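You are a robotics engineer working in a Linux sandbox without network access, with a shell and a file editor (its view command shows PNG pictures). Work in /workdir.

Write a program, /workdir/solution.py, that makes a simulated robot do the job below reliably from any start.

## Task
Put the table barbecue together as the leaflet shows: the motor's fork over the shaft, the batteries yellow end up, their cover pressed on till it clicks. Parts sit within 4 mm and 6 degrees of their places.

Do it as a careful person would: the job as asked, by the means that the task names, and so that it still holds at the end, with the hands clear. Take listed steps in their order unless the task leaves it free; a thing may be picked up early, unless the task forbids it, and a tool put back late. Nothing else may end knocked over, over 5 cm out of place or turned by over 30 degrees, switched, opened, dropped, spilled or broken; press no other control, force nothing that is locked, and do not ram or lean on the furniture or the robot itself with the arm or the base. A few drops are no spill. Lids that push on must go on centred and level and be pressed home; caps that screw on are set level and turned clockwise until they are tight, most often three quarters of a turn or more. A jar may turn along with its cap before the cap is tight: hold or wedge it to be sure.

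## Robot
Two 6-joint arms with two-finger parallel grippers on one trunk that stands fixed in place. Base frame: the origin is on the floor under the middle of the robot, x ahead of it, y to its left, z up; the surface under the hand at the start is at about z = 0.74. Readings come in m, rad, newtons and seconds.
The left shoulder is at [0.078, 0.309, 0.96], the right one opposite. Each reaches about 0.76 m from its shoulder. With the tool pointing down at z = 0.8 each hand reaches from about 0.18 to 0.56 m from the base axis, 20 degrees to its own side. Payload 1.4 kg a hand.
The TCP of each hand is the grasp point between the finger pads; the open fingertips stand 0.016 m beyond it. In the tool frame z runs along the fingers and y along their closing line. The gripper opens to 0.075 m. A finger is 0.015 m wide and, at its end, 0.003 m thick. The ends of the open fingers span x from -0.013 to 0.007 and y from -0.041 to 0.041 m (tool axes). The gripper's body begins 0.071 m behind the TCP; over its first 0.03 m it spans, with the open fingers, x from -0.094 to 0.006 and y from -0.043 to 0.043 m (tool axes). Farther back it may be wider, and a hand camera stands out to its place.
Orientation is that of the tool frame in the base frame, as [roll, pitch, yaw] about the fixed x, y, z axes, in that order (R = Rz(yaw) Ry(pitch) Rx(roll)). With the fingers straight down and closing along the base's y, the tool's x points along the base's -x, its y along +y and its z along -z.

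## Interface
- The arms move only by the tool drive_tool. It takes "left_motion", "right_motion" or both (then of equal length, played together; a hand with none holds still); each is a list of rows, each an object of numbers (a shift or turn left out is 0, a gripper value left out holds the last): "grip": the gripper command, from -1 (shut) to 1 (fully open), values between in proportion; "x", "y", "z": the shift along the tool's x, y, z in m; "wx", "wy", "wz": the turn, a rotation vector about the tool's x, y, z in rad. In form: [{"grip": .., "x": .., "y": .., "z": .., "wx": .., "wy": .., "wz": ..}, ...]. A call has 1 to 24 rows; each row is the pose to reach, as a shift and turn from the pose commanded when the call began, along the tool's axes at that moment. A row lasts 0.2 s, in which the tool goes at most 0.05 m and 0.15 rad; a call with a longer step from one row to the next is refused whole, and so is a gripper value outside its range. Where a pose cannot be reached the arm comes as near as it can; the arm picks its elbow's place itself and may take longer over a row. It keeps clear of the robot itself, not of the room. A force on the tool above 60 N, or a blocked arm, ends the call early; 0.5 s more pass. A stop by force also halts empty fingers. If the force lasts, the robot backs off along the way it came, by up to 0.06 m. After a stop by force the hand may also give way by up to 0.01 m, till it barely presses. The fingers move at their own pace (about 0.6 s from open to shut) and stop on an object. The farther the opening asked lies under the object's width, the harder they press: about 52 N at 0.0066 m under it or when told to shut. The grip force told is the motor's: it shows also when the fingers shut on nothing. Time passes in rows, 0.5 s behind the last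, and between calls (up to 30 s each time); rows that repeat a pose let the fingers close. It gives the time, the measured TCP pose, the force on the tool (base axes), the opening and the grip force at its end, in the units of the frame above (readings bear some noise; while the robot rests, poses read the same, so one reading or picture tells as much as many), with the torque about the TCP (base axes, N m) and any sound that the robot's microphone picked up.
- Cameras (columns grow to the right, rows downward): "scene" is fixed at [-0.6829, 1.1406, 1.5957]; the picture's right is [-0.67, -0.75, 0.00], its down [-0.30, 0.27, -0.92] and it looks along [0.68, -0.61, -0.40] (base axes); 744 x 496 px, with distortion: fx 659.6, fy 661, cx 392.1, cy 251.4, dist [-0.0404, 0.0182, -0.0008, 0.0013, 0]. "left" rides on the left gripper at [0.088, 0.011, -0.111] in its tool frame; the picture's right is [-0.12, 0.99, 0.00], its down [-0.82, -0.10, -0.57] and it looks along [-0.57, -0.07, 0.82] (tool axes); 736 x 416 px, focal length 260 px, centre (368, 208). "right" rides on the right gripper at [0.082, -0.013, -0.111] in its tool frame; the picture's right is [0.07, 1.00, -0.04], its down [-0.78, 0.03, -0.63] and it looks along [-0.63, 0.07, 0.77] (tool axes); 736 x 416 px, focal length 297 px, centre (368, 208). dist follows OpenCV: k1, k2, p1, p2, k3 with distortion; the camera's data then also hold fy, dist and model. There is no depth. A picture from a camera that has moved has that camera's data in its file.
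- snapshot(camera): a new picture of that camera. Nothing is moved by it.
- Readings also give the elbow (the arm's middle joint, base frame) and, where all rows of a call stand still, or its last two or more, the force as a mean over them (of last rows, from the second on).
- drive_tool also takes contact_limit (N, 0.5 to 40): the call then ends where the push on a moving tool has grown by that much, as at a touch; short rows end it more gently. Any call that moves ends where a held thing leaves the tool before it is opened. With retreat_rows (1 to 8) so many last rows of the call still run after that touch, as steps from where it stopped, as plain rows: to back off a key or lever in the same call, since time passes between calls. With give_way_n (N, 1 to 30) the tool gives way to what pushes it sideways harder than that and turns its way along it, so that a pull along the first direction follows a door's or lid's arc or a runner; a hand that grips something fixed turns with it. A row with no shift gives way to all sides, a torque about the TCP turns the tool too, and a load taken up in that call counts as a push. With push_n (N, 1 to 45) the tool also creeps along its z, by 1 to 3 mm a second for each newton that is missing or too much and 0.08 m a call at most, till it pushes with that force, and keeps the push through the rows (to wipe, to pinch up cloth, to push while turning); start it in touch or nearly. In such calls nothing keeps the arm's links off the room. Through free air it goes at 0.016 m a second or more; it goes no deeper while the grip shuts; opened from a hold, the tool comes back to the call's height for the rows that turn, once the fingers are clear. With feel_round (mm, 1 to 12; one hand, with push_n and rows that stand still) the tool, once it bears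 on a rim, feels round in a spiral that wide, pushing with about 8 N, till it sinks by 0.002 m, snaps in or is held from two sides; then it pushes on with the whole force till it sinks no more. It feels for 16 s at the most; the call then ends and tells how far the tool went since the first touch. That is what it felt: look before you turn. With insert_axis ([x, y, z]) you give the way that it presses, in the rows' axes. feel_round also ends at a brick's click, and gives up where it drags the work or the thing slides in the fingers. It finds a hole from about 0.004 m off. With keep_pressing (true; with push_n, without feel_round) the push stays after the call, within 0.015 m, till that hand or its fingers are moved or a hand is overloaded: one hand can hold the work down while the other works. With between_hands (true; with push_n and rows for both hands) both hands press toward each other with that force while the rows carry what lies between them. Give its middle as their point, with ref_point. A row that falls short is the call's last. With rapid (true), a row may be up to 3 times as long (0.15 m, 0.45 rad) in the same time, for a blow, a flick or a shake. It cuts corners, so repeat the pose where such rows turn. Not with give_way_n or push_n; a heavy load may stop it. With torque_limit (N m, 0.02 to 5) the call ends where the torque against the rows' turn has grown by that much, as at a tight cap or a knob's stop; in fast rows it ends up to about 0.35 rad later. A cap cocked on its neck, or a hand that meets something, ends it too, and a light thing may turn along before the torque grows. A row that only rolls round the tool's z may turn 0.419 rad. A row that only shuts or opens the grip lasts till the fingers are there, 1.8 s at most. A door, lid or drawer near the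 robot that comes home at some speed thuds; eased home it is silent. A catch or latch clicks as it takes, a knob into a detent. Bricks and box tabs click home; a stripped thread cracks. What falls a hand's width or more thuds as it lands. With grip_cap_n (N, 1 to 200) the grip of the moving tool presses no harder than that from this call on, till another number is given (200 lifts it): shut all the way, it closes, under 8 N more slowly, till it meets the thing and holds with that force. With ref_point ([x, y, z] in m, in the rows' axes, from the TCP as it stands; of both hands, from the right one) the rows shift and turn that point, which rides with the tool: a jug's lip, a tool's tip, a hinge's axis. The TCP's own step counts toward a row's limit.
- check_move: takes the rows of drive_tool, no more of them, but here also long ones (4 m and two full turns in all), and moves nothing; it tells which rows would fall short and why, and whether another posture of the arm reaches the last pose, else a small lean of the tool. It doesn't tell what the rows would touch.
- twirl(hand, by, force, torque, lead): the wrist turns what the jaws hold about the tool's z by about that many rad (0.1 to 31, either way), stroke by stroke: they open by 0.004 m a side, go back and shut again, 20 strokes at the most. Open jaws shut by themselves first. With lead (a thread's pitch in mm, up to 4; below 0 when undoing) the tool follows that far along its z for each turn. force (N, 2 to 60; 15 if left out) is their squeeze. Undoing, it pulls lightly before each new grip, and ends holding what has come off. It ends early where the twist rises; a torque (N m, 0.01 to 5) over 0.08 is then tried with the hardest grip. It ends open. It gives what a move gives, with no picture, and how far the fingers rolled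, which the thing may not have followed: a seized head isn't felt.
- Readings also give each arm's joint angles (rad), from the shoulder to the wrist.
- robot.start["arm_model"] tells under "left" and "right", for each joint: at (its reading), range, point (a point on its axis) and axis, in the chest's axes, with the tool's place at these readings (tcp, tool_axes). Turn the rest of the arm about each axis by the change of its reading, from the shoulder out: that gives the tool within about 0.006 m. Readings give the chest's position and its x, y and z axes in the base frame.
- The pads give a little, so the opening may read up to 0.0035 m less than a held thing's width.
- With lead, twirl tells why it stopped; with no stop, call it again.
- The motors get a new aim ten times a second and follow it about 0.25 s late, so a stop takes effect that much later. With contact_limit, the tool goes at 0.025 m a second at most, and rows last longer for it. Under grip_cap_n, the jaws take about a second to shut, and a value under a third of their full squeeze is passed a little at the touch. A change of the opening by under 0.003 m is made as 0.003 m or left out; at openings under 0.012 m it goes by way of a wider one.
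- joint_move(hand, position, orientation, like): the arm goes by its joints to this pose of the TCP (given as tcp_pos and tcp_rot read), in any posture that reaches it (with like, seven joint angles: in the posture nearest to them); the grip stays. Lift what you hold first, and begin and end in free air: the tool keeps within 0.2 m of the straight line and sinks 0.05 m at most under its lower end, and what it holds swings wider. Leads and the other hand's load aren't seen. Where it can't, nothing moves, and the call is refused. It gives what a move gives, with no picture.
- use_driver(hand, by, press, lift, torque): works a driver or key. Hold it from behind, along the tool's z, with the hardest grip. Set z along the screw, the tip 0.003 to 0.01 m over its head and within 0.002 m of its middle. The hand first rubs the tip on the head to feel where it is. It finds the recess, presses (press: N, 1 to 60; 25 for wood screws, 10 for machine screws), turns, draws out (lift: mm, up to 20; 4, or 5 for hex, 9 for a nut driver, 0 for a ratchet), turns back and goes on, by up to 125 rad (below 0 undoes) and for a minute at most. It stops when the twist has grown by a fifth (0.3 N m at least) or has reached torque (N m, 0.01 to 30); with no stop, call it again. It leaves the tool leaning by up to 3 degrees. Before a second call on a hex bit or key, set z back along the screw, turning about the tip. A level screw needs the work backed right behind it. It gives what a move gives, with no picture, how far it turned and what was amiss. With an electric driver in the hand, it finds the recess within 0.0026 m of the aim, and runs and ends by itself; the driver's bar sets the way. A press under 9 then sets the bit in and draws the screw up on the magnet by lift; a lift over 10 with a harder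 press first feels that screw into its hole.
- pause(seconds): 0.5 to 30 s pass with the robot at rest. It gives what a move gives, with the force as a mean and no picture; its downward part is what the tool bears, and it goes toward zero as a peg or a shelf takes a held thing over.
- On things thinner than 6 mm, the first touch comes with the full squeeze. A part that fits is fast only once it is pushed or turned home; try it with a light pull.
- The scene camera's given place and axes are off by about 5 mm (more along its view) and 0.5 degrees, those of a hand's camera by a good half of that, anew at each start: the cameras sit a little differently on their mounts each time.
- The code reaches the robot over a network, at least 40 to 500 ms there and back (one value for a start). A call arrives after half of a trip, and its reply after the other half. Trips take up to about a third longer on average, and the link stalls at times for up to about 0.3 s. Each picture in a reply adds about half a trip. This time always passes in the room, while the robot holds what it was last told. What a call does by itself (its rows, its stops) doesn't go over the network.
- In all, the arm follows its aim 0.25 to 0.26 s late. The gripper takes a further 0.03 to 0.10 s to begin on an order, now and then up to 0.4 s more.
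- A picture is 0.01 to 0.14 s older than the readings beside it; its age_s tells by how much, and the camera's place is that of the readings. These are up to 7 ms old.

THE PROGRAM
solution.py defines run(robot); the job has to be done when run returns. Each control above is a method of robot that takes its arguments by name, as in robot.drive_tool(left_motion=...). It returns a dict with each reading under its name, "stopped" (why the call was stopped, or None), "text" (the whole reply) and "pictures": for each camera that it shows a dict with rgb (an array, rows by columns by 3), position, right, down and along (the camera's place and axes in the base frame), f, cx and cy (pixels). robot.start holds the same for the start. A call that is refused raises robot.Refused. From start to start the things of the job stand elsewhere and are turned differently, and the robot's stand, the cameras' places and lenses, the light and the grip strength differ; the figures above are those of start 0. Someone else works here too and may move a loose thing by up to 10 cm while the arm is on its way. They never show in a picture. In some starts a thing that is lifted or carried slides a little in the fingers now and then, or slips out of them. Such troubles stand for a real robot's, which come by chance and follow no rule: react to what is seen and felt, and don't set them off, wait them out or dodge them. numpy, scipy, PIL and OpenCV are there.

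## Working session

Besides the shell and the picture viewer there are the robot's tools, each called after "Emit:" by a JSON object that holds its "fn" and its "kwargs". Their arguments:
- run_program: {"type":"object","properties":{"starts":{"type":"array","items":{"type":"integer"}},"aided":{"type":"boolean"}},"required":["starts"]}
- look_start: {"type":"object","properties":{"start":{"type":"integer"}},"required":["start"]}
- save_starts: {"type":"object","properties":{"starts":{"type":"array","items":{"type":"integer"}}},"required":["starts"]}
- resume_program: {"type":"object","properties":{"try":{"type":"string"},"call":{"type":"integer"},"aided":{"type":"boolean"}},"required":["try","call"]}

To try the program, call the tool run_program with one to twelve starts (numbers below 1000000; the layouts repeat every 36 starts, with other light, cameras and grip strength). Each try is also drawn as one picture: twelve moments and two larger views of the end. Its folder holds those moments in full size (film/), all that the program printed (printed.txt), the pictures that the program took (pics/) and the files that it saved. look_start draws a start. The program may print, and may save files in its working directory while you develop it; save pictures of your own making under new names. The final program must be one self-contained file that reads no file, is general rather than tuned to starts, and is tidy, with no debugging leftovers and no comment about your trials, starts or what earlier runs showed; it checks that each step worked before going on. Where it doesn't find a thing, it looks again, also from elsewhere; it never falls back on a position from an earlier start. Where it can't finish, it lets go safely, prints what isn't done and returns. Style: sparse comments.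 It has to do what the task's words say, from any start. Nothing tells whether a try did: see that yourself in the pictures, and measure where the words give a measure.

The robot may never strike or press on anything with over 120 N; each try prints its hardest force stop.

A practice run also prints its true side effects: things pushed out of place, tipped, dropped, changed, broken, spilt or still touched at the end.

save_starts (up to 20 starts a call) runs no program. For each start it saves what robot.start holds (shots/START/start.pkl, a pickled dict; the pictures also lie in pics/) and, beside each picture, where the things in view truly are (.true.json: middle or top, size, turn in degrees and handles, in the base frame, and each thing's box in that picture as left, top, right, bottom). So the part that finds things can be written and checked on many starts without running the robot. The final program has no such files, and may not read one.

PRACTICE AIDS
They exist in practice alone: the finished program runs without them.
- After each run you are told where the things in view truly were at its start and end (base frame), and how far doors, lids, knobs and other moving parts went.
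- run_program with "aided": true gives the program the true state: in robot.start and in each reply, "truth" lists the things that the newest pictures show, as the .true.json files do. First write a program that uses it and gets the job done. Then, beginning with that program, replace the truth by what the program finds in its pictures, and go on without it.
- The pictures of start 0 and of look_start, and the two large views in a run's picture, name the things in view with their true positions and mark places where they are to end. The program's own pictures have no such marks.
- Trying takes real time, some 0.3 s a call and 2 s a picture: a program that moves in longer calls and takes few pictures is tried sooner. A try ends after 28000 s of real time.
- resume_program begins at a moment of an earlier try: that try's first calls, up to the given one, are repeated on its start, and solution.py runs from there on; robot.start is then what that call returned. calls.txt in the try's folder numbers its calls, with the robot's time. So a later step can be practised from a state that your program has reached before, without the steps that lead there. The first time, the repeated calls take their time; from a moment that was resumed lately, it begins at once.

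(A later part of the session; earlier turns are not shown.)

```bash
cd /workdir && wc -l src/*.py && cat src/g_plan.py
```

```text
   247 src/a_geom.py
   235 src/b_parts.py
   258 src/c_view.py
   343 src/d_arm.py
   341 src/e_room.py
   274 src/f_find.py
   357 src/g_plan.py
   483 src/i_job.py
  2538 total
from f_find import *  # build: drop


# ---------------------------------------------------------------- planning

REGRIP_COST, DRAG_COST, PULL_COST, HOPELESS_COST = 2.5, 2.0, 4.6, 9.0


class Planner(Finder):
    """Chooses grips, places to set parts down, and where the trough has to stand."""

    def grips(self, kind):
        holds = kind.holds
        return pose(holds.axes, holds.points * self.scale - PAD * holds.axes[..., 2])

    def opening(self, kind, hold):
        width = kind.holds.widths[hold] * self.scale
        return np.clip(WIDEST, width + 0.009, width + 2 * kind.play)

    def lift(self, thing):
        """How far a part has to be raised to come free."""
        kind = thing.kind
        return 0.008 + (kind.entry if thing.rides_on(self.trough) or thing.fallen else kind.lift)

    def seat_on_trough(self, step):
        _, place, yaw = STEPS[step]
        return pose(rz(yaw * DEG), np.multiply(place, MM * self.scale))

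    def riders(self):
        """The trough and all that is on it."""
        return [thing for thing in self.things if thing.rides_on(self.trough)]

    # grips

    def strain(self, arm, tools, rise, rough=False):
        """What it costs to come near the arm's limits at the poses and `rise` above them."""
        solve = arm.joints_for if rough else arm.solve
        spare = np.minimum(solve(tools)[1], solve(shift(z=rise) @ tools)[1]) - 0.03 * rough
        return np.where(spare > 0.025, 8 * (0.25 - spare).clip(0), np.inf)

    def pick_costs(self, arm, thing, at=None, ignore=()):
        """For each hold, the cost of taking the thing by it, and the best of its like turns."""
        kind, real = thing.kind, at is None
        tools = (thing.at if real else at) @ kind.turns[:, None] @ self.grips(kind)
        distinct, first, back = np.unique(tools.reshape(-1, 16).round(5) + 0, True, True, axis=0)
        distinct = distinct.reshape(-1, 4, 4)
        lift = self.lift(thing) if real else 0.018
        costs = self.strain(arm, distinct, lift)
        for tool in thing.tried * real:
            costs += 2 * np.exp(-norm(twist_between(tool, distinct) * np.repeat([50, 4], 3), axis=1) ** 2)
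        holds = first % tools.shape[1]
        widths = kind.holds.widths[holds] * self.scale
        for width in np.unique(widths[np.isfinite(costs)]):
            some = np.isfinite(costs) & (widths == width)
            there = distinct[some]
            angles = arm.solve(np.array([there, there @ shift(z=-0.04), shift(z=lift) @ there]))[0]
            gaps = self.clearance(arm, angles, self.opening(kind, holds[some][0]),
                                  ignore=ignore if real else [thing]).min(0)
            if real:
                shut = self.clearance(arm, angles[0], width + 0.004, ignore=[thing, *ignore])
                gaps = np.minimum(gaps, shut + 0.001)
            tight = 500 * max(0, width + 0.009 - WIDEST)
            costs[some] += tight + np.where(gaps > 0.002, 100 * (0.004 - gaps).clip(0), np.inf)
        costs = costs[back].reshape(tools.shape[:2]) + kind.turn_costs[:, None]
        return costs.min(0), costs.argmin(0)

    def taking(self, thing):
        return min((self.pick_costs(arm, thing)[0] + thing.kind.holds.costs).min() for arm in self.arms)

    def room_costs(self, arm, step):
        """For each hold, the cost of its own, and none but if the hand has room at the seat."""
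        kind, size = STEPS[step][0], pose(np.eye(3) * self.scale)
        bodies = [self.trough.body] + [(STEPS[k][0].shape, self.trough.at @ self.seat_on_trough(k) @ size)
                                       for k in range(step)]
        tools = self.trough.at @ self.seat_on_trough(step) @ self.grips(kind)
        costs = kind.holds.costs.copy()
        for width in np.unique(kind.holds.widths):
            some, balls = kind.holds.widths == width, arm.hand_balls(width * self.scale + 0.004)
            radii = balls[:, 3] + 0.005 * (balls[:, 3] > 0.008)
            gaps = self.gap(apply(tools[some], balls[:, :3]), radii, bodies)
            costs[some] += np.where(gaps > -0.003, 500 * (0.001 - gaps).clip(0), np.inf)
        return costs

    def seat_costs(self, arm, step):
        kind = STEPS[step][0]
        tools = self.trough.at @ self.seat_on_trough(step) @ self.grips(kind)
        costs = self.room_costs(arm, step) + self.strain(arm, tools, kind.entry + 0.02)
        some = np.isfinite(costs)
        if some.any():
            gaps = self.clearance(arm, arm.solve(tools[some])[0], 0.03,
                                  ignore=self.riders() + [self.parts[step]])
            costs[some] += np.where(gaps > 0.008, 0, np.inf)
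        return costs

    def plan_direct(self, step):
        """The cheapest arm, hold and like turn that bring a step's part to its seat in one go."""
        plans = []
        for arm in self.arms:
            costs, turns = self.pick_costs(arm, self.parts[step])
            costs += self.seat_costs(arm, step)
            plans.append((costs.min(), arm, costs.argmin(), turns[costs.argmin()]))
        return min(plans, key=lambda plan: plan[0])

    # the table from above

    def free_map(self, bodies, above=0.0):
        """Each cell's distance from the bodies' parts that stand higher than `above`."""
        free = np.ones(MAP_SIZE, np.uint8)
        for shape, placement in bodies:
            for hull in shape.hulls:
                corners = apply(placement, hull)
                if corners[:, 2].max() > self.level + above:
                    patch(free, corners, 0)
        return cv2.distanceTransform(free, cv2.DIST_L2, 5).clip(0, 100) * CELL

    def mark_table(self):
        """The table is trusted only as far as things stand on it."""
        area = np.zeros(MAP_SIZE, np.uint8)
        patch(area, np.concatenate([apply(thing.body[1], thing.kind.shape.corners)
                                    for thing in self.things if thing.parent is self.table]), 1)
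        self.inland = cv2.distanceTransform(area, cv2.DIST_L2, 5) * CELL

    def free_spots(self, thing, lie, keep_off=()):
        """Poses on the table where the thing has room, and a cost for tight ones."""
        period = thing.kind.period if abs(lie[2, 2]) > 0.9 else 2 * np.pi
        x, y, yaw = combinations(np.arange(0.2, 0.72, 0.025), np.arange(-0.75, 0.5, 0.025),
                                 np.arange(0, period - DEG, 30 * DEG))
        spots = pose(rz(yaw), np.c_[x, y, 0 * x + self.level])
        bodies = [t.body for t in self.things if t is not thing] + list(keep_off)
        outline = footprint(apply(lie, thing.kind.shape.probes) * self.scale)
        room = least_on(self.free_map(bodies), spots, outline)
        good = (room > 0.018) & (least_on(self.inland, spots, outline) > 0.003)
        return spots[good] @ self.lying(lie), 40 * (0.045 - room[good]).clip(0)

    def stopovers(self, thing, picks, seats, keep_off):
        """Batches of spots to set a part down at, with their costs: first those from which it may
        go straight on, and for a fallen part then roomy ones, to turn it over in."""
        kind, grips = thing.kind, self.grips(thing.kind)
        spots, crowded = self.free_spots(thing, kind.lies[0], keep_off)

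        def cheapest(arm, costs):
            holds = [k for k in np.lexsort((costs, ~kind.holds.usual)) if np.isfinite(costs[k])][:40]
            turns = kind.turns[kind.turn_costs == 0]
            tools = (turns[::len(turns) // 6 or 1, None] @ grips[holds]).reshape(-1, 4, 4)
            return (self.strain(arm, spots[:, None] @ tools, 0.02, rough=True)
                    + np.resize(costs[holds], len(tools))).min(1, initial=np.inf)

        rough = (np.minimum(*map(cheapest, self.arms, picks + kind.holds.costs))
                 + np.minimum(*map(cheapest, self.arms, seats))
                 + crowded + norm(spots[:, :3, 3] - thing.at[:3, 3], axis=1))
        order = np.argsort(rough)[:min(60, np.isfinite(rough).sum())]
        for first in range(0, len(order), 10):
            yield [(spots[k], crowded[k]) for k in order[first:first + 10]]
        roomy = []
        for lie, arm in product(kind.lies * int(thing.fallen), self.arms):
            spots, crowded = self.free_spots(thing, lie, keep_off)
            order = np.argsort(crowded + 5 * np.abs(norm((spots[:, :3, 3] - arm.foot)[:, :2], axis=1) - 0.36)
                               + np.abs(spots[:, 1, 3]))
            firsts = np.unique(spots[order, :3, :3].round(3) + 0, True, axis=0)[1]
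            roomy += [(spots[k], crowded[k]) for k in order[firsts]]
        if roomy:
            yield roomy

    def plan_shift(self, step, keep_off=()):
        """Where to set a step's part down on the cheapest way to its seat: arm, hold, turn, spot."""
        thing, kind = self.parts[step], STEPS[step][0]
        picks, likes = np.swapaxes([self.pick_costs(arm, thing) for arm in self.arms], 0, 1)
        seats = np.array([kind.holds.costs if keep_off else self.seat_costs(arm, step) for arm in self.arms])
        for batch in self.stopovers(thing, picks, seats, keep_off):
            spots, crowded = zip(*batch)
            there, turns = np.moveaxis([[self.pick_costs(arm, thing, spot) for arm in self.arms]
                                        for spot in spots], 2, 0)
            to_go = seats
            for _ in range(1 + 3 * thing.fallen):
                onward = (there + to_go).min((1, 2)) + crowded + REGRIP_COST
                costs = there + kind.holds.costs + onward[:, None, None]
                to_go = np.minimum(seats, costs.min(0))
            if np.isfinite(costs + picks).any():
                best = spot, side, hold = np.unravel_index((costs + picks).argmin(), costs.shape)
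                return self.arms[side], hold, int(likes[side, hold]), spots[spot] @ kind.turns[int(turns[best])]
        return None

    def plan_press(self, step):
        """An arm, and where its fingertips go on the top of a seated part, in the trough's axes."""
        heading, pitch = combinations(np.arange(0, 360, 15) * DEG, np.arange(0, 25, 5) * DEG)
        touches = (self.seat_on_trough(step) @ shift(z=STEPS[step][0].shape.high[2] * self.scale)
                   @ pose(rz(heading) @ ry(-pitch) @ DOWN) @ shift(z=-0.015))
        tools, plans = self.trough.at @ touches, []
        for arm in self.arms:
            gaps = self.clearance(arm, arm.solve(tools)[0], 0.024, ignore=[self.parts[step]])
            costs = (self.strain(arm, tools, 0.03) + 8 * pitch + np.abs(np.sin(heading))
                     + np.where(gaps > 0.002, 0, np.inf))
            plans.append((costs.min(), arm, touches[costs.argmin()]))
        return min(plans, key=lambda plan: plan[0])

    def plan_pull(self, thing):
        """How to draw a far part nearer under a fingertip, which is best hooked over its far
        edge: the arm, its pose and the way."""
        shape, placement = thing.body
        corners = apply(placement, shape.corners)
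        top = np.r_[apply(placement, shape.middle)[:2], corners[:, 2].max()]
        arm = min(self.arms, key=lambda one: norm(top - one.foot))
        if thing.parent is not self.table or norm(top - arm.foot) < 0.57:
            return None
        radial = np.arctan2(*(top - arm.foot)[1::-1])
        line = top + np.outer(np.arange(60) * MM, rz(radial)[:, 0])
        edge = (shape.depth(apply(inv(placement), line[:50] - 0.002 * UP)) > 0).sum()
        heading, pitch, roll, out = combinations(radial + np.arange(-30, 31, 10) * DEG, np.arange(30, 81, 5) * DEG,
                                                 np.array([-90, -60, -30, 30, 60, 90]) * DEG, (4, edge + 2, edge + 8))
        axes = rz(heading) @ ry(-pitch) @ DOWN @ rz(roll)
        tips = finger_sections()[0] * MM + [0, WIDEST / 2, 0]
        tips = np.r_[tips, tips * [1, -1, 1]] @ axes.mT
        low = tips[..., 2:] < tips[..., 2:].min(1, keepdims=True) + MM
        tools = pose(axes, line[out.astype(int)] - (tips * low).sum(1) / low.sum(1))

        def costs(tools):
            gaps = self.clearance(arm, arm.solve(tools)[0], WIDEST, ignore=[thing])
            return self.strain(arm, shift(z=-0.006) @ tools, 0.02) + np.where(gaps > 0.009, 0, np.inf)

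        first = (costs(tools) + 4 * tools[:, 2, 2] + 3 * np.abs(np.cos(roll))
                 + 3 * (out < edge) + (out < edge + 8))
        tools, first = tools[np.isfinite(first)], first[np.isfinite(first)]
        room = self.free_map([t.body for t in self.things if t is not thing])
        outline, plans = footprint(corners - top), []
        for angle, length in product(radial + np.arange(-60, 61, 20) * DEG, (0.03, 0.06, 0.1, 0.15)):
            way = -length * rz(angle)[:, 0]
            gaps = least_on(room, pose(position=np.linspace(top, top + way, 12)), outline)
            if len(tools) and gaps.min() > min(0.02, gaps[0] - 0.003):
                both_ends = first + np.maximum(costs(shift(*way) @ tools), costs(shift(*way / 2) @ tools))
                taking = self.pick_costs(arm, thing, shift(*way) @ thing.at)[0] + thing.kind.holds.costs
                cost = both_ends.min() + min(taking.min(), HOPELESS_COST) + 10 * norm(top + way - arm.foot)
                plans.append((cost + 6 * length, arm, tools[both_ends.argmin()], way))
        plans = [plan for plan in plans if np.isfinite(plan[0])]
        return min(plans, key=lambda plan: plan[0])[1:] if plans else None

    # the trough's place

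    def stand_costs(self, stands, steps, rough):
        """For each pose of the trough, what the steps would cost. The first has to be possible."""
        total = np.zeros(len(stands))
        for step, holds in steps:
            kind, alive = STEPS[step][0], np.isfinite(total)
            best = np.full(alive.sum(), np.inf if step == steps[0][0] else HOPELESS_COST)
            for arm, costs in zip(self.arms, holds):
                for hold in np.nonzero(np.isfinite(costs) & kind.holds.usual)[0]:
                    open_to = best > costs[hold]
                    if open_to.any():
                        tools = stands[alive][open_to] @ (self.seat_on_trough(step) @ self.grips(kind)[hold])
                        cost = costs[hold] + self.strain(arm, tools, kind.entry + 0.025, rough)
                        rear = apply(tools, [arm.mount[:3, 3], (-0.08, 0, -0.08)])
                        cost[rear[..., 0].min(1) < 0.19] = np.inf
                        best[open_to] = np.minimum(best[open_to], cost)
            total[alive] += best
            total[total > total.min() + 16] = np.inf
        return total

    def rehearse(self, stand, steps):
        """What the steps would cost with the trough at one pose, minding all that is in the way."""
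        before, total = [(thing.parent, thing.local) for thing in self.things], 0
        self.trough.local = inv(self.table.at) @ stand
        for step in steps:
            thing = self.parts[step]
            picks = np.array([self.pick_costs(arm, thing)[0] for arm in self.arms])
            seats = np.array([self.seat_costs(arm, step) for arm in self.arms])
            regrip = REGRIP_COST if thing.parent is self.table else np.inf
            total += min((picks + seats).min(), min(picks.min() + regrip, 2 * HOPELESS_COST)
                         + min(seats.min(), 2 * HOPELESS_COST)) * (1 + (step == steps[0]))
            thing.parent, thing.local = self.trough, self.seat_on_trough(step)
        for thing, (parent, local) in zip(self.things, before):
            thing.parent, thing.local = parent, local
        return total

    def plan_drag(self, steps, reluctance):
        """The trough's way to the best place for the steps, and the small parts that bar it."""
        here, riders = self.trough.at, self.riders()
        grid = [here[0, 3] + np.arange(-30, 8) * 0.018, here[1, 3] + np.arange(-14, 15) * 0.018,
                yaw_of(here) + np.arange(-20, 21) * 9 * DEG]
        x, y, yaw = combinations(*grid)
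        number = np.arange(len(x)).reshape([len(g) for g in grid])
        stands, start = pose(rz(yaw), np.c_[x, y, 0 * x + here[2, 3]]), number[30, 14, 20]

        outline = footprint(np.concatenate([apply(inv(here) @ t.body[1], t.kind.shape.probes)
                                            for t in riders] + [TROUGH_FLOOR * self.scale]))
        tiers = np.array([0, 0.036, 0.053, 0.075])
        tier = np.searchsorted(tiers, outline[:, 2] - 0.005).clip(1) - 1
        near = np.nonzero((least_on(self.inland, stands, outline[tier == 0]) > 0.012)
                          | (norm(stands[:, :3, 3] - here[:3, 3], axis=1) < 0.04)
                          & (np.abs(yaw - yaw[start]) < 10 * DEG))[0]

        def gaps(things, tiers):
            least, bodies = np.zeros(len(stands)), [thing.body for thing in things]
            least[near] = np.min([least_on(self.free_map(bodies, above), stands[near], outline[tier == k])
                                  for k, above in enumerate(tiers)], 0)
            return least

        rest = [t for t in self.things if t not in riders and t.rides_on(self.table)]
        small = [t for t in rest if t.kind in (MOTOR, BATTERY, COVER)]
        groups = [[t for t in rest if t not in small]] + [[t] for t in small]
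        passing = np.array([gaps(group, tiers) for group in groups])
        beside = np.array([gaps([t for t in group if t in self.parts], 0 * tiers) for group in groups])
        crowded = 60 * (0.03 - beside).clip(0) + 4 * (beside < 0.005)
        crowded[0] /= 4

        moves = np.array([m for m in product((-1, 0, 1), repeat=3) if any(m)])
        inner = np.intersect1d(number[1:-1, 1:-1, 1:-1], near)
        tails = np.repeat(inner, len(moves))
        heads = tails + np.tile(moves @ number.strides // number.itemsize, len(inner))
        lengths = np.tile(norm(moves * [0.018, 0.018, 0.025], axis=1), len(inner))
        ways = []
        for stays in product((True, False), repeat=len(small)):
            stays = np.array([True, *stays])
            gap = passing[stays].min(0)
            free = gap[heads] > min(0.009, gap[start] - 0.002)
            weights = lengths * (2 + 500 * (0.025 - gap[heads]).clip(0))
            graph = csr_matrix((weights[free], (tails[free], heads[free])), (len(x), len(x)))
            cost, before = dijkstra(graph, indices=start, return_predecessors=True)
            cost += reluctance * (cost > 0) + REGRIP_COST * (~stays).sum() + crowded[stays].sum(0)
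            ways.append((cost, before, [t for t, stay in zip(small, stays[1:]) if not stay]))

        holds = []
        for step in steps:
            regrip = REGRIP_COST if self.parts[step].parent is self.table else np.inf
            holds.append((step, [self.room_costs(arm, step) + np.minimum(
                self.pick_costs(arm, self.parts[step], ignore=riders)[0], regrip) for arm in self.arms]))
        way = np.min([cost for cost, _, _ in ways], 0)
        goals = np.nonzero(np.isfinite(way))[0]
        for rough in (True, False):
            total = way[goals] + self.stand_costs(stands[goals], holds, rough)
            goals = goals[np.argsort(total)[:min(200, np.isfinite(total).sum())]]
        trials = [start]
        for goal in goals:
            apart = norm(twist_between(stands[goal], stands[trials]) * np.repeat([1, 0.12], 3), axis=1)
            if len(trials) < 10 and apart.min() > 0.005 * len(trials):
                trials.append(goal)
        path = [min(trials, key=lambda goal: way[goal] + self.rehearse(stands[goal], steps))]
        _, before, barring = min(ways, key=lambda one: one[0][path[0]])
        while path[-1] != start:
            path.append(before[path[-1]])
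        corners = np.c_[x, y, yaw][path[::-1]]
        corners[1:-1] = (corners[:-2] + 2 * corners[1:-1] + corners[2:]) / 4
        return pose(rz(corners[:, 2]), np.insert(corners[:, :2], 2, here[2, 3], 1)), barring

    def plan_trough_grip(self, path):
        """The arm and hold that take the trough farthest along its way."""
        grips, riders, plans = self.grips(TROUGH), self.riders(), []
        for arm in self.arms:
            costs = self.pick_costs(arm, self.trough)[0] + TROUGH.holds.costs
            for hold in np.nonzero(np.isfinite(costs))[0]:
                angles, spare = arm.solve(path @ grips[hold])
                free = (spare > 0.025) & (self.clearance(arm, angles, 0.02, ignore=riders) > 0.012)
                reach = np.cumprod(free).sum()
                while 1 < reach < len(path) and spare[reach - 1] < 0.12:
                    reach -= 1
                cost = costs[hold] + 4 * (0.25 - spare[reach - 1]).clip(0)
                plans.append((cost - 0.6 * reach - 3 * (reach == len(path)), arm, hold, reach))
        plans = [plan for plan in plans if plan[3] > 1]
        return min(plans, key=lambda plan: plan[0])[1:] if plans else None
```

```bash
cd /workdir && cat src/i_job.py
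```

```text
from g_plan import *  # build: drop


# ---------------------------------------------------------------- handling the parts

CREEP = sigmas(0.4, 0.1, 0.4, 0.15, 0.8, 0.15)
OFFSETS = np.transpose(combinations(*[np.arange(-3.2, 3.3, 0.4) * MM] * 2))
PATIENCE = 45


class Handler(Planner):
    """Takes, carries, drags and seats things, and checks each move."""

    def base(self, step):
        return self.all(MOTOR)[0] if STEPS[step][0] in (BATTERY, COVER) else self.trough

    def seat(self, step):
        base, seat = self.base(step), self.seat_on_trough(step)
        if base is not self.trough:
            seat = inv(self.seat_on_trough(self.parts.index(base))) @ seat
        return base.at @ seat

    def off_seat(self, step):
        off = twist_between(np.eye(4), inv(self.seat(step)) @ self.parts[step].at)
        return off * [1, 1, 1, STEPS[step][0] not in (SHAFT, SPIT), 1, STEPS[step][0] is not BATTERY]

    def in_seat(self, step):
        """Whether a part is in its seat, anywhere within the play that it has there."""
        off = np.abs(self.off_seat(step))
        off[:2] = (off[:2] - self.parts[step].kind.slack).clip(0)
        return bool(norm(off[:3]) < 0.0033 and norm(off[3:]) < 6 * DEG)

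    def approach(self, arm, thing, grip, opening, short=0):
        """Brings the jaws to a pose on the thing, looking on the way."""
        planned = thing.at @ grip
        thing.tried.append(planned)
        self.park(self.other(arm))
        self.hover(arm, planned)
        for back in [0.03] * (3 if opening > WIDEST else 1) + [short]:
            view = self.look(arm)
            if not self.track(view, thing):
                raise Lost(thing)
            self.mind_twins([view], thing)
            change = twist_between(planned, thing.at @ grip)
            if norm(change[:3]) > 0.012 or norm(change[3:]) > 8 * DEG:
                thing.tried.pop()
                raise Trouble(f"the {thing.kind.name} has moved")
            if back > short:
                arm.jaws(opening)
            arm.trim()
            arm.move(self.stand_off(arm, thing.at @ grip, back, opening), 0.008)

    def grasp(self, arm, thing, hold):
        kind = thing.kind
        self.approach(arm, thing, self.grips(kind)[hold], self.opening(kind, hold))
        arm.jaws(0)
        print('  width', arm.width, 'miss', arm.miss / sigmas(1, 1, 1, 1, 1, 1))  # dev
        if not -0.0035 < arm.width - kind.holds.widths[hold] * self.scale < 0.002 or arm.width < 0.001:
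            arm.jaws(self.opening(kind, hold))
            arm.move(self.stand_off(arm, arm.at, 0.03, arm.width))
            raise Trouble(f"the {kind.name} was not gripped well")

    def take(self, arm, thing, hold, like):
        kind, grip = thing.kind, self.grips(thing.kind)[hold]
        note(f'{kind.name.split()[-1]}:{arm.side[0]}{hold}@{kind.holds.rows[hold, 4]:.0f}')  # dev
        thing.local = thing.local @ kind.turns[like]
        self.grasp(arm, thing, hold)
        offset = twist_between(np.eye(4), inv(arm.at) @ thing.at @ grip)
        print('  offset', offset / sigmas(1, 1, 1, 1, 1, 1))  # dev
        centred = nudged(np.eye(4), offset * [1, 0, 1, 0, 1, 0])
        lift = self.lift(thing)
        thing.origins.append((thing.parent, thing.local))
        thing.attach(arm, arm.at @ centred @ inv(grip), sigmas(1.2, 0.6, 1.2, 0.6, 0.8, 0.6))
        arm.hold(thing)
        self.observe(self.look(arm), thing)
        arm.move(shift(z=lift) @ arm.aim, 0.008)
        if arm.miss[2] < -0.003:
            arm.trim()
            arm.move(arm.aim, 0.004)

    def preview(self, arm, tool):
        """Looks at the trough from where a load that hides it is going to be held."""
        self.park(self.other(arm))
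        self.travel(arm, self.within_reach(arm, shift(z=0.08) @ tool), 0.065)
        if not self.track(self.look(arm), self.trough):
            raise Lost(self.trough)

    def watch(self, arm, base=None):
        """Looks at how the load sits in the hand, and at what it is to go on."""
        view = self.look(arm)
        arm.held.loosen(CREEP)
        if base is not None and not self.track(view, base):
            base = self.trough if base.rides_on(self.trough) else base
            fit = self.fit(view, base)
            if fit.length > 150 and fit.score < base.kind.plain:
                raise Lost(base)
        self.track(view, arm.held)

    def lower(self, arm, place, start, end):
        """Lets the load down over a place until it bears; tells how high over it that is."""
        lag = 0
        for height in np.r_[np.arange(start - 0.002, end + 0.001, -0.004), end]:
            arm.move(shift(z=height) @ place @ inv(arm.held.local), 0.003)
            print('  down', round(height / MM), arm.miss / sigmas(1, 1, 1, 1, 1, 1), arm.force)  # dev
            if arm.miss[2] > np.clip(lag + 0.0018, 0.0028, 0.006):
                break
            lag = arm.miss[2]
        return arm.held.at[2, 3] - place[2, 3]

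    def insert(self, arm, base, seat, entry):
        """Lets the load into a seat on `base`. Where it lands on the rim, it is lifted and tried
        at the likeliest spot that is left."""
        thing, rim = arm.held, entry * self.scale
        stretch = np.maximum(thing.kind.slack / 0.0018, 1)
        chances = np.exp(-0.5 * (norm(OFFSETS, axis=1) / 0.0013) ** 2)

        def tool(aside, height):
            return self.within_reach(arm, base.at @ seat @ shift(*aside, height) @ inv(thing.local))

        def off():
            return twist_between(np.eye(4), inv(base.at @ seat) @ thing.at)

        self.travel(arm, tool((0, 0), rim + 0.02))
        for attempt in range(16):
            aside = OFFSETS[chances.argmax()] * stretch
            for height in (0.012, 0.007, 0.003)[attempt > 0:]:
                if attempt % 2 == 0 and height > 0.003:
                    self.watch(arm, base)
                if attempt == 0 or height == 0.003:
                    arm.trim()
                arm.move(tool(aside, rim + height), 0.004)
                print('  over', aside / MM, off() / sigmas(1, 1, 1, 1, 1, 1), 'miss', arm.miss / sigmas(1, 1, 1, 1, 1, 1), arm.force)  # dev
            chances *= 1 - 0.8 * np.exp(-0.5 * (norm(OFFSETS - off()[:2] / stretch, axis=1) / 0.0006) ** 2)
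            height = self.lower(arm, base.at @ seat @ shift(*aside), rim, 0)
            deep = 0.003 if thing.kind is SHAFT else 0.01
            near_enough = np.clip(entry - deep, 0.004, 0.004 + 0.006 * (attempt > (4 if thing.kind is COVER else 1)))
            if height < near_enough:
                self.watch(arm, base)
                print('  lowered', (off() / sigmas(1, 1, 1, 1, 1, 1)).round(1))  # dev
                if off()[2] < near_enough and norm(off()[3:]) < 4 * DEG:
                    return
            note('x')  # dev
            rim = max(rim, min(height, entry * self.scale + 0.004))
            arm.move(tool(aside, rim + 0.012), 0.008)
        raise Trouble(f"the {thing.kind.name} does not go into its seat")

    def centre(self, arm, step):
        """Shifts a load that has much play in its seat to the middle of it."""
        for _ in range(3):
            *aside, height = self.off_seat(step)[:3]
            if norm(aside * (arm.held.kind.slack > 0.002)) < 0.001:
                break
            note('c')  # dev
            arm.move(self.seat(step) @ shift(z=0.006) @ inv(arm.held.local), 0.003)
            arm.trim()
            self.lower(arm, self.seat(step), 0.005, np.clip(height, 0, 0.002))
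            self.watch(arm, self.base(step))
            print('  centred', self.off_seat(step) / sigmas(1, 1, 1, 1, 1, 1))  # dev

    def release(self, arm, thing, parent, place, deviations):
        """Opens the jaws a little and draws them away. The thing rests level with the place."""
        arm.held, thing.fallen = None, parent is self.table and place[2, 2] < 0.9
        thing.attach(parent, nudged(place, twist_between(place, thing.at) * (PUSHED > 0)), deviations)
        arm.jaws(arm.width + 0.008)
        self.withdraw(arm)

    def withdraw(self, arm):
        tool = arm.at
        arm.move(self.within_reach(arm, shift(z=0.028) @ tool), 0.008)
        self.hover(arm, tool)

    def suppose_seated(self, step):
        thing, slack = self.parts[step], self.parts[step].kind.slack
        off = self.off_seat(step)[:2].clip(-slack / 2, slack / 2)
        thing.attach(self.base(step), self.seat(step) @ shift(*off),
                     sigmas(*(0.6 * slack / MM), 0.5, 0.4, 0.3, 0.6))

    def looks_seated(self, views, step):
        """Whether the pictures show a part in its seat; None if they cannot show it."""
        self.suppose_seated(step)
        for view in views:
            self.track(view, self.base(step))
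        self.mind_jolt(views, self.parts[step])
        seen = [self.observe(view, self.parts[step]) for view in views]
        print('  end', self.parts[step].kind.name, seen, (self.off_seat(step) / sigmas(1, 1, 1, 1, 1, 1)).round(1))  # dev
        if any(one is not None for one in seen):
            return any(seen) and self.in_seat(step)

    def check(self, views, step):
        """Makes sure that a part is in its seat; in doubt, by closer looks from more and more sides.
        The grate has so much play that it is seated anew if it has strayed."""
        thing, closer = self.parts[step], []
        middle = apply(self.seat(step), thing.kind.shape.middle * self.scale)
        for sides in ((0.8, -0.8), (-1.6, 0, 1.6), ()):
            if self.looks_seated(views, step) is not False:
                break
            if not sides:
                self.done.discard(step)
                thing.fallen = True
                raise Lost(thing)
            note('?')  # dev
            self.suppose_seated(step)
            views = closer = closer + self.look_at(middle, 0.2, sides)
        if thing.kind is GRATE and norm(self.off_seat(step)[:2]) > 0.0018 + 0.0004 * self.recentrings:
            self.recentrings += 1
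            self.done.discard(step)

    def put(self, arm, step):
        thing, base = self.parts[step], self.base(step)
        self.insert(arm, base, inv(base.at) @ self.seat(step), thing.kind.entry)
        if thing.kind in (GRATE, SHAFT, SPIT):
            self.centre(arm, step)
        self.done.add(step)
        self.latched |= thing.kind is COVER and arm.clicked
        self.release(arm, thing, base, self.seat(step), JOLTED)
        self.check([self.look(arm)], step)
        thing.tried.clear()

    def put_back(self, arm):
        parent, local = arm.held.origins[-1]
        note('back')  # dev
        if parent is self.table:
            return self.set_down(arm, parent.at @ local)
        kind = arm.held.kind
        self.insert(arm, parent, local, kind.entry if parent.rides_on(self.trough) else kind.lift)
        self.release(arm, arm.held, parent, parent.at @ local, JOLTED)

    def set_down(self, arm, spot):
        thing = arm.held
        self.travel(arm, self.within_reach(arm, shift(z=0.018) @ spot @ inv(thing.local)))
        self.watch(arm)
        arm.trim()
        self.lower(arm, spot, 0.012, -0.001)
        self.release(arm, thing, self.table, spot, STANDING)
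        if self.track(self.look(arm), thing) is False:
            raise Lost(thing)

    def press(self, step):
        """Presses on a seated part with the fingertips, ever harder, till it clicks."""
        cost, arm, touch = self.plan_press(step)
        self.presses += 1
        if not np.isfinite(cost):
            raise Trouble("no hand can press on the cover")
        self.approach(arm, self.trough, touch, 0.024, 0.008)
        start, arm.clicked = arm.at, False
        for force in (6, 14, 22, 28, 34, 40, 45, 45):
            arm.push(force)
            print('  press', force, twist_between(start, arm.at) / sigmas(1, 1, 1, 1, 1, 1), arm.force, tru('cover', 'trough'))  # dev
            if arm.clicked or start[2, 3] - arm.at[2, 3] > 0.02:
                break
        self.latched, self.shaken = arm.clicked, True
        note(f'press{force}{"!" if arm.clicked else "?"}')  # dev
        arm.move(start, 0.003)
        self.withdraw(arm)
        self.check([self.look(arm)], step)

    def pull(self, thing):
        """Slides a part into reach under a fingertip, and tells whether there was a way to."""
        plan = self.plan_pull(thing)
        if plan is None:
            return False
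        arm, tool, way = plan
        note(f'pull{thing.kind.name}{arm.joints_for(tool)[0].round(1)}{way.round(3)}')  # dev
        touch, thing.pulls = inv(thing.at) @ tool, thing.pulls + 1
        self.approach(arm, thing, inv(thing.at) @ shift(z=0.008) @ tool, WIDEST)
        arm.trim()
        pressed = shift(z=-0.006) @ thing.at @ touch
        arm.move(pressed, 0.003)
        print('  pressed', arm.miss / sigmas(1, 1, 1, 1, 1, 1), arm.force)  # dev
        thing.attach(self.table, shift(*way) @ thing.at, STANDING + PUSHED * [0.7, 0.7, 0, 0, 0, 3])
        arm.move(shift(*way) @ pressed, 0.005)
        print('  pulled', arm.miss / sigmas(1, 1, 1, 1, 1, 1), arm.force)  # dev
        self.withdraw(arm)
        view = self.look(arm)
        self.mind_slide(view, thing, -way, 60)
        if not self.track(view, thing):
            raise Lost(thing)
        return True

    def drag(self, path):
        """Slides the trough along a way as far as one grip takes it; tells whether to its end."""
        plan = self.plan_trough_grip(path)
        if plan is None:
            raise Trouble("no hand can move the trough")
        arm, hold, reach = plan
        note(f'drag:{arm.side[0]}{reach}/{len(path)}>{yaw_of(path[-1]) / DEG:.0f}')  # dev
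        self.grasp(arm, self.trough, hold)
        offset, self.shaken = inv(self.trough.at) @ arm.at, bool(self.done)
        self.trough.attach(arm, self.trough.at, STANDING)
        try:
            arm.follow(arm.solve(path[:reach] @ offset)[0], pace=0.2)
            self.trough.tried.clear()
            arm.move(arm.at, 0.004)
        finally:
            self.release(arm, self.trough, self.table, path[reach - 1], STANDING + PUSHED / 2)
        if not self.track(self.look(arm), self.trough):
            raise Lost(self.trough)
        return reach == len(path)


# ---------------------------------------------------------------- the job

COVERED_BY = {GRATE: SPIT, REST: SPIT, SHAFT: MOTOR, MOTOR: BATTERY, BATTERY: COVER, SPIT: GUARD}
COVER_STEP = [kind for kind, _, _ in STEPS].index(COVER)


class Job(Handler):
    def __init__(self, robot):
        super().__init__(robot)
        self.done, self.missing, self.errands = set(), [], []
        self.arrived = self.docked = self.shaken = self.latched = False
        self.presses = self.recentrings = 0

    def take_stock(self):
        self.survey()
        self.trough, self.parts = self.all(TROUGH)[0], []
        for kind, _, _ in STEPS:
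            self.parts.append(next(thing for thing in self.all(kind) if thing not in self.parts))
        self.mark_table()

    def carry(self, arm, step, hold, like, errand):
        """Takes up a part. What is to be done with it is tried in turn till the hand is free."""
        self.errands = [errand, self.put_back, self.put_back]
        self.done.discard(step)
        self.take(arm, self.parts[step], hold, like)

    def move_aside(self, step, keep_off=()):
        plan = self.plan_shift(step, keep_off)
        if plan is not None:
            arm, hold, like, spot = plan
            note('aside')  # dev
            self.carry(arm, step, hold, like, partial(self.set_down, spot=spot))
        return plan is not None

    def bring_trough(self, step):
        """Works toward a place for the trough where the hands reach all its seats, and tells
        whether there was anything to do."""
        path, barring = self.plan_drag([k for k in range(step, len(STEPS) if step else 1)
                                        if k not in self.done], DRAG_COST * (1 + 2 * self.arrived))
        if barring:
            swept = [(TROUGH.shape, stand @ pose(np.eye(3) * self.scale)) for stand in path]
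            if not self.move_aside(self.parts.index(barring[0]), swept):
                raise Trouble(f"the {barring[0].kind.name} is in the trough's way")
        elif len(path) > 1:
            self.arrived = self.drag(path) and step > 0
        else:
            self.docked = step > 0
        return bool(barring) or len(path) > 1

    def review(self):
        """Checks the parts that are in place and can still be reached."""
        views = self.look_at(apply(self.trough.body[1], TROUGH.shape.middle), 0.26)
        if not sum(bool(self.track(view, self.trough)) for view in views):
            raise Lost(self.trough)
        placed = [STEPS[step][0] for step in self.done]
        for step in sorted(self.done):
            if COVERED_BY.get(STEPS[step][0]) not in placed:
                self.check(views, step)
        self.shaken = False

    def take_easiest(self, step):
        """Gives a step that one of the like parts which is easiest to take."""
        open_steps = [k for k in range(len(STEPS)) if STEPS[k][0] is STEPS[step][0] and k not in self.done]
        other = min(open_steps, key=lambda k: self.taking(self.parts[k]) + 0.5 * (k != step))
        self.parts[step], self.parts[other] = self.parts[other], self.parts[step]

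    def advance(self, step):
        """Does the next thing that a step needs."""
        thing = self.parts[step]
        easiest = min(self.seat_costs(arm, step).min() for arm in self.arms)
        if (step and not self.docked or easiest > HOPELESS_COST) and self.bring_trough(step):
            return
        if self.shaken:
            return self.review()
        if thing.kind is BATTERY:
            self.take_easiest(step)
            thing = self.parts[step]
        topples = thing.kind in (BATTERY, MOTOR) and thing.at[2, 2] > 0.9
        if self.taking(thing) > (HOPELESS_COST + 2 if topples else PULL_COST) + thing.pulls and self.pull(thing):
            return
        cost, arm, hold, like = self.plan_direct(step)
        print(' cost', round(cost, 1), round(easiest, 1))  # dev
        regrip = REGRIP_COST + RESCUE * thing.fallen if thing.parent is self.table else 2 * HOPELESS_COST
        if cost > easiest + regrip and self.move_aside(step):
            return
        if not np.isfinite(cost):
            if self.bring_trough(step):
                return
            raise Trouble(f"no hand can bring the {thing.kind.name} to its seat")
        if thing.kind in (GRATE, GUARD) and not thing.rides_on(self.trough):
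            self.preview(arm, self.seat(step) @ self.grips(thing.kind)[hold])
        self.carry(arm, step, hold, like, partial(self.put, step=step))

    def recover(self, thing):
        """Finds a thing again. It may have gone with what it rests on, or fallen."""
        base = thing.parent
        if isinstance(base, Thing) and not thing.fallen:
            views = self.look_at(apply(base.body[1], base.kind.shape.middle), 0.32)
            if not sum(bool(self.track(view, base)) for view in views):
                return self.recover(base)
            if False not in [self.track(view, thing) for view in views]:
                return
            thing.fallen = True
        steps = [step for step, part in enumerate(self.parts) if part.rides_on(thing) and thing.fallen]
        self.done -= set(steps)
        likely = [thing.at] + [self.seat(step) for step in steps[:1]]
        self.search(thing, likely + [parent.at @ local for parent, local in thing.origins[-1:]])
        if steps and self.in_seat(steps[0]):
            self.suppose_seated(steps[0])
            self.done, thing.fallen = self.done | set(steps), False
        self.shaken |= bool(self.done) and (bool(steps) or thing is self.trough)
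        self.docked &= thing is not self.trough

    def act(self):
        """Does the one thing that is most urgent, and tells whether there was any."""
        busy = [arm for arm in self.arms if arm.held]
        if self.missing:
            self.recover(self.missing[-1])
            self.missing.pop()
        elif busy:
            self.errands[0](busy[0])
        elif COVER_STEP in self.done and not self.latched and self.presses < 3:
            self.press(COVER_STEP)
        elif len(self.done) < len(STEPS):
            self.advance(min(set(range(len(STEPS))) - self.done))
        else:
            return False
        return True

    def take_in(self, trouble):
        """Takes note of what has gone wrong."""
        note(f'[{trouble} #{len(LOG)}]')  # dev
        if not isinstance(trouble, Lost):
            self.errands = self.errands[1:] or [self.let_go]
            return
        thing = trouble.thing
        if thing.parent in self.arms:
            thing.parent.held, thing.fallen = None, True
            thing.attach(self.table, shift(z=self.level - thing.at[2, 3]) @ thing.at, JOLTED)
        self.missing.append(thing)

    def let_go(self, arm):
        """Sets the load down at the nearest free spot of the table that the hand can reach."""
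        spots = np.concatenate([self.free_spots(arm.held, lie)[0] for lie in arm.held.kind.lies])
        costs = (self.strain(arm, spots @ inv(arm.held.local), 0.02)
                 + 10 * norm(twist_between(arm.held.at, spots) * np.repeat([1, 0.1], 3), axis=1))
        if not np.isfinite(costs).any():
            raise Trouble(f"there is no place for the {arm.held.kind.name}")
        self.set_down(arm, spots[costs.argmin()])

    def work(self):
        self.take_stock()
        most, idle = 0, 0
        while idle < PATIENCE:
            try:
                if not self.act():
                    return
            except Trouble as trouble:
                idle += 10 if self.missing and not isinstance(trouble, Lost) else 2
                self.take_in(trouble)
            most, idle = max(most, len(self.done)), 0 if len(self.done) > most else idle + 1
        raise Trouble("the job makes no headway")

    def wind_up(self):
        """Frees the hands, draws them back, and says what is left undone."""
        for arm in self.arms:
            for chore in [self.let_go] * bool(arm.held) + [self.park]:
                try:
                    chore(arm)
                except Trouble as trouble:
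                    print(f"While clearing up: {trouble}.")
        left = [kind.name for step, (kind, _, _) in enumerate(STEPS) if step not in self.done]
        left += ["the cover's click"] * (not self.latched)
        print(f"Not done: {', '.join(left)}." if left else "The barbecue is put together.")


def run(robot):
    job = Job(robot)
    try:
        job.work()
    except Trouble as trouble:
        print(f"Stopped: {trouble}.")
    job.wind_up()
```

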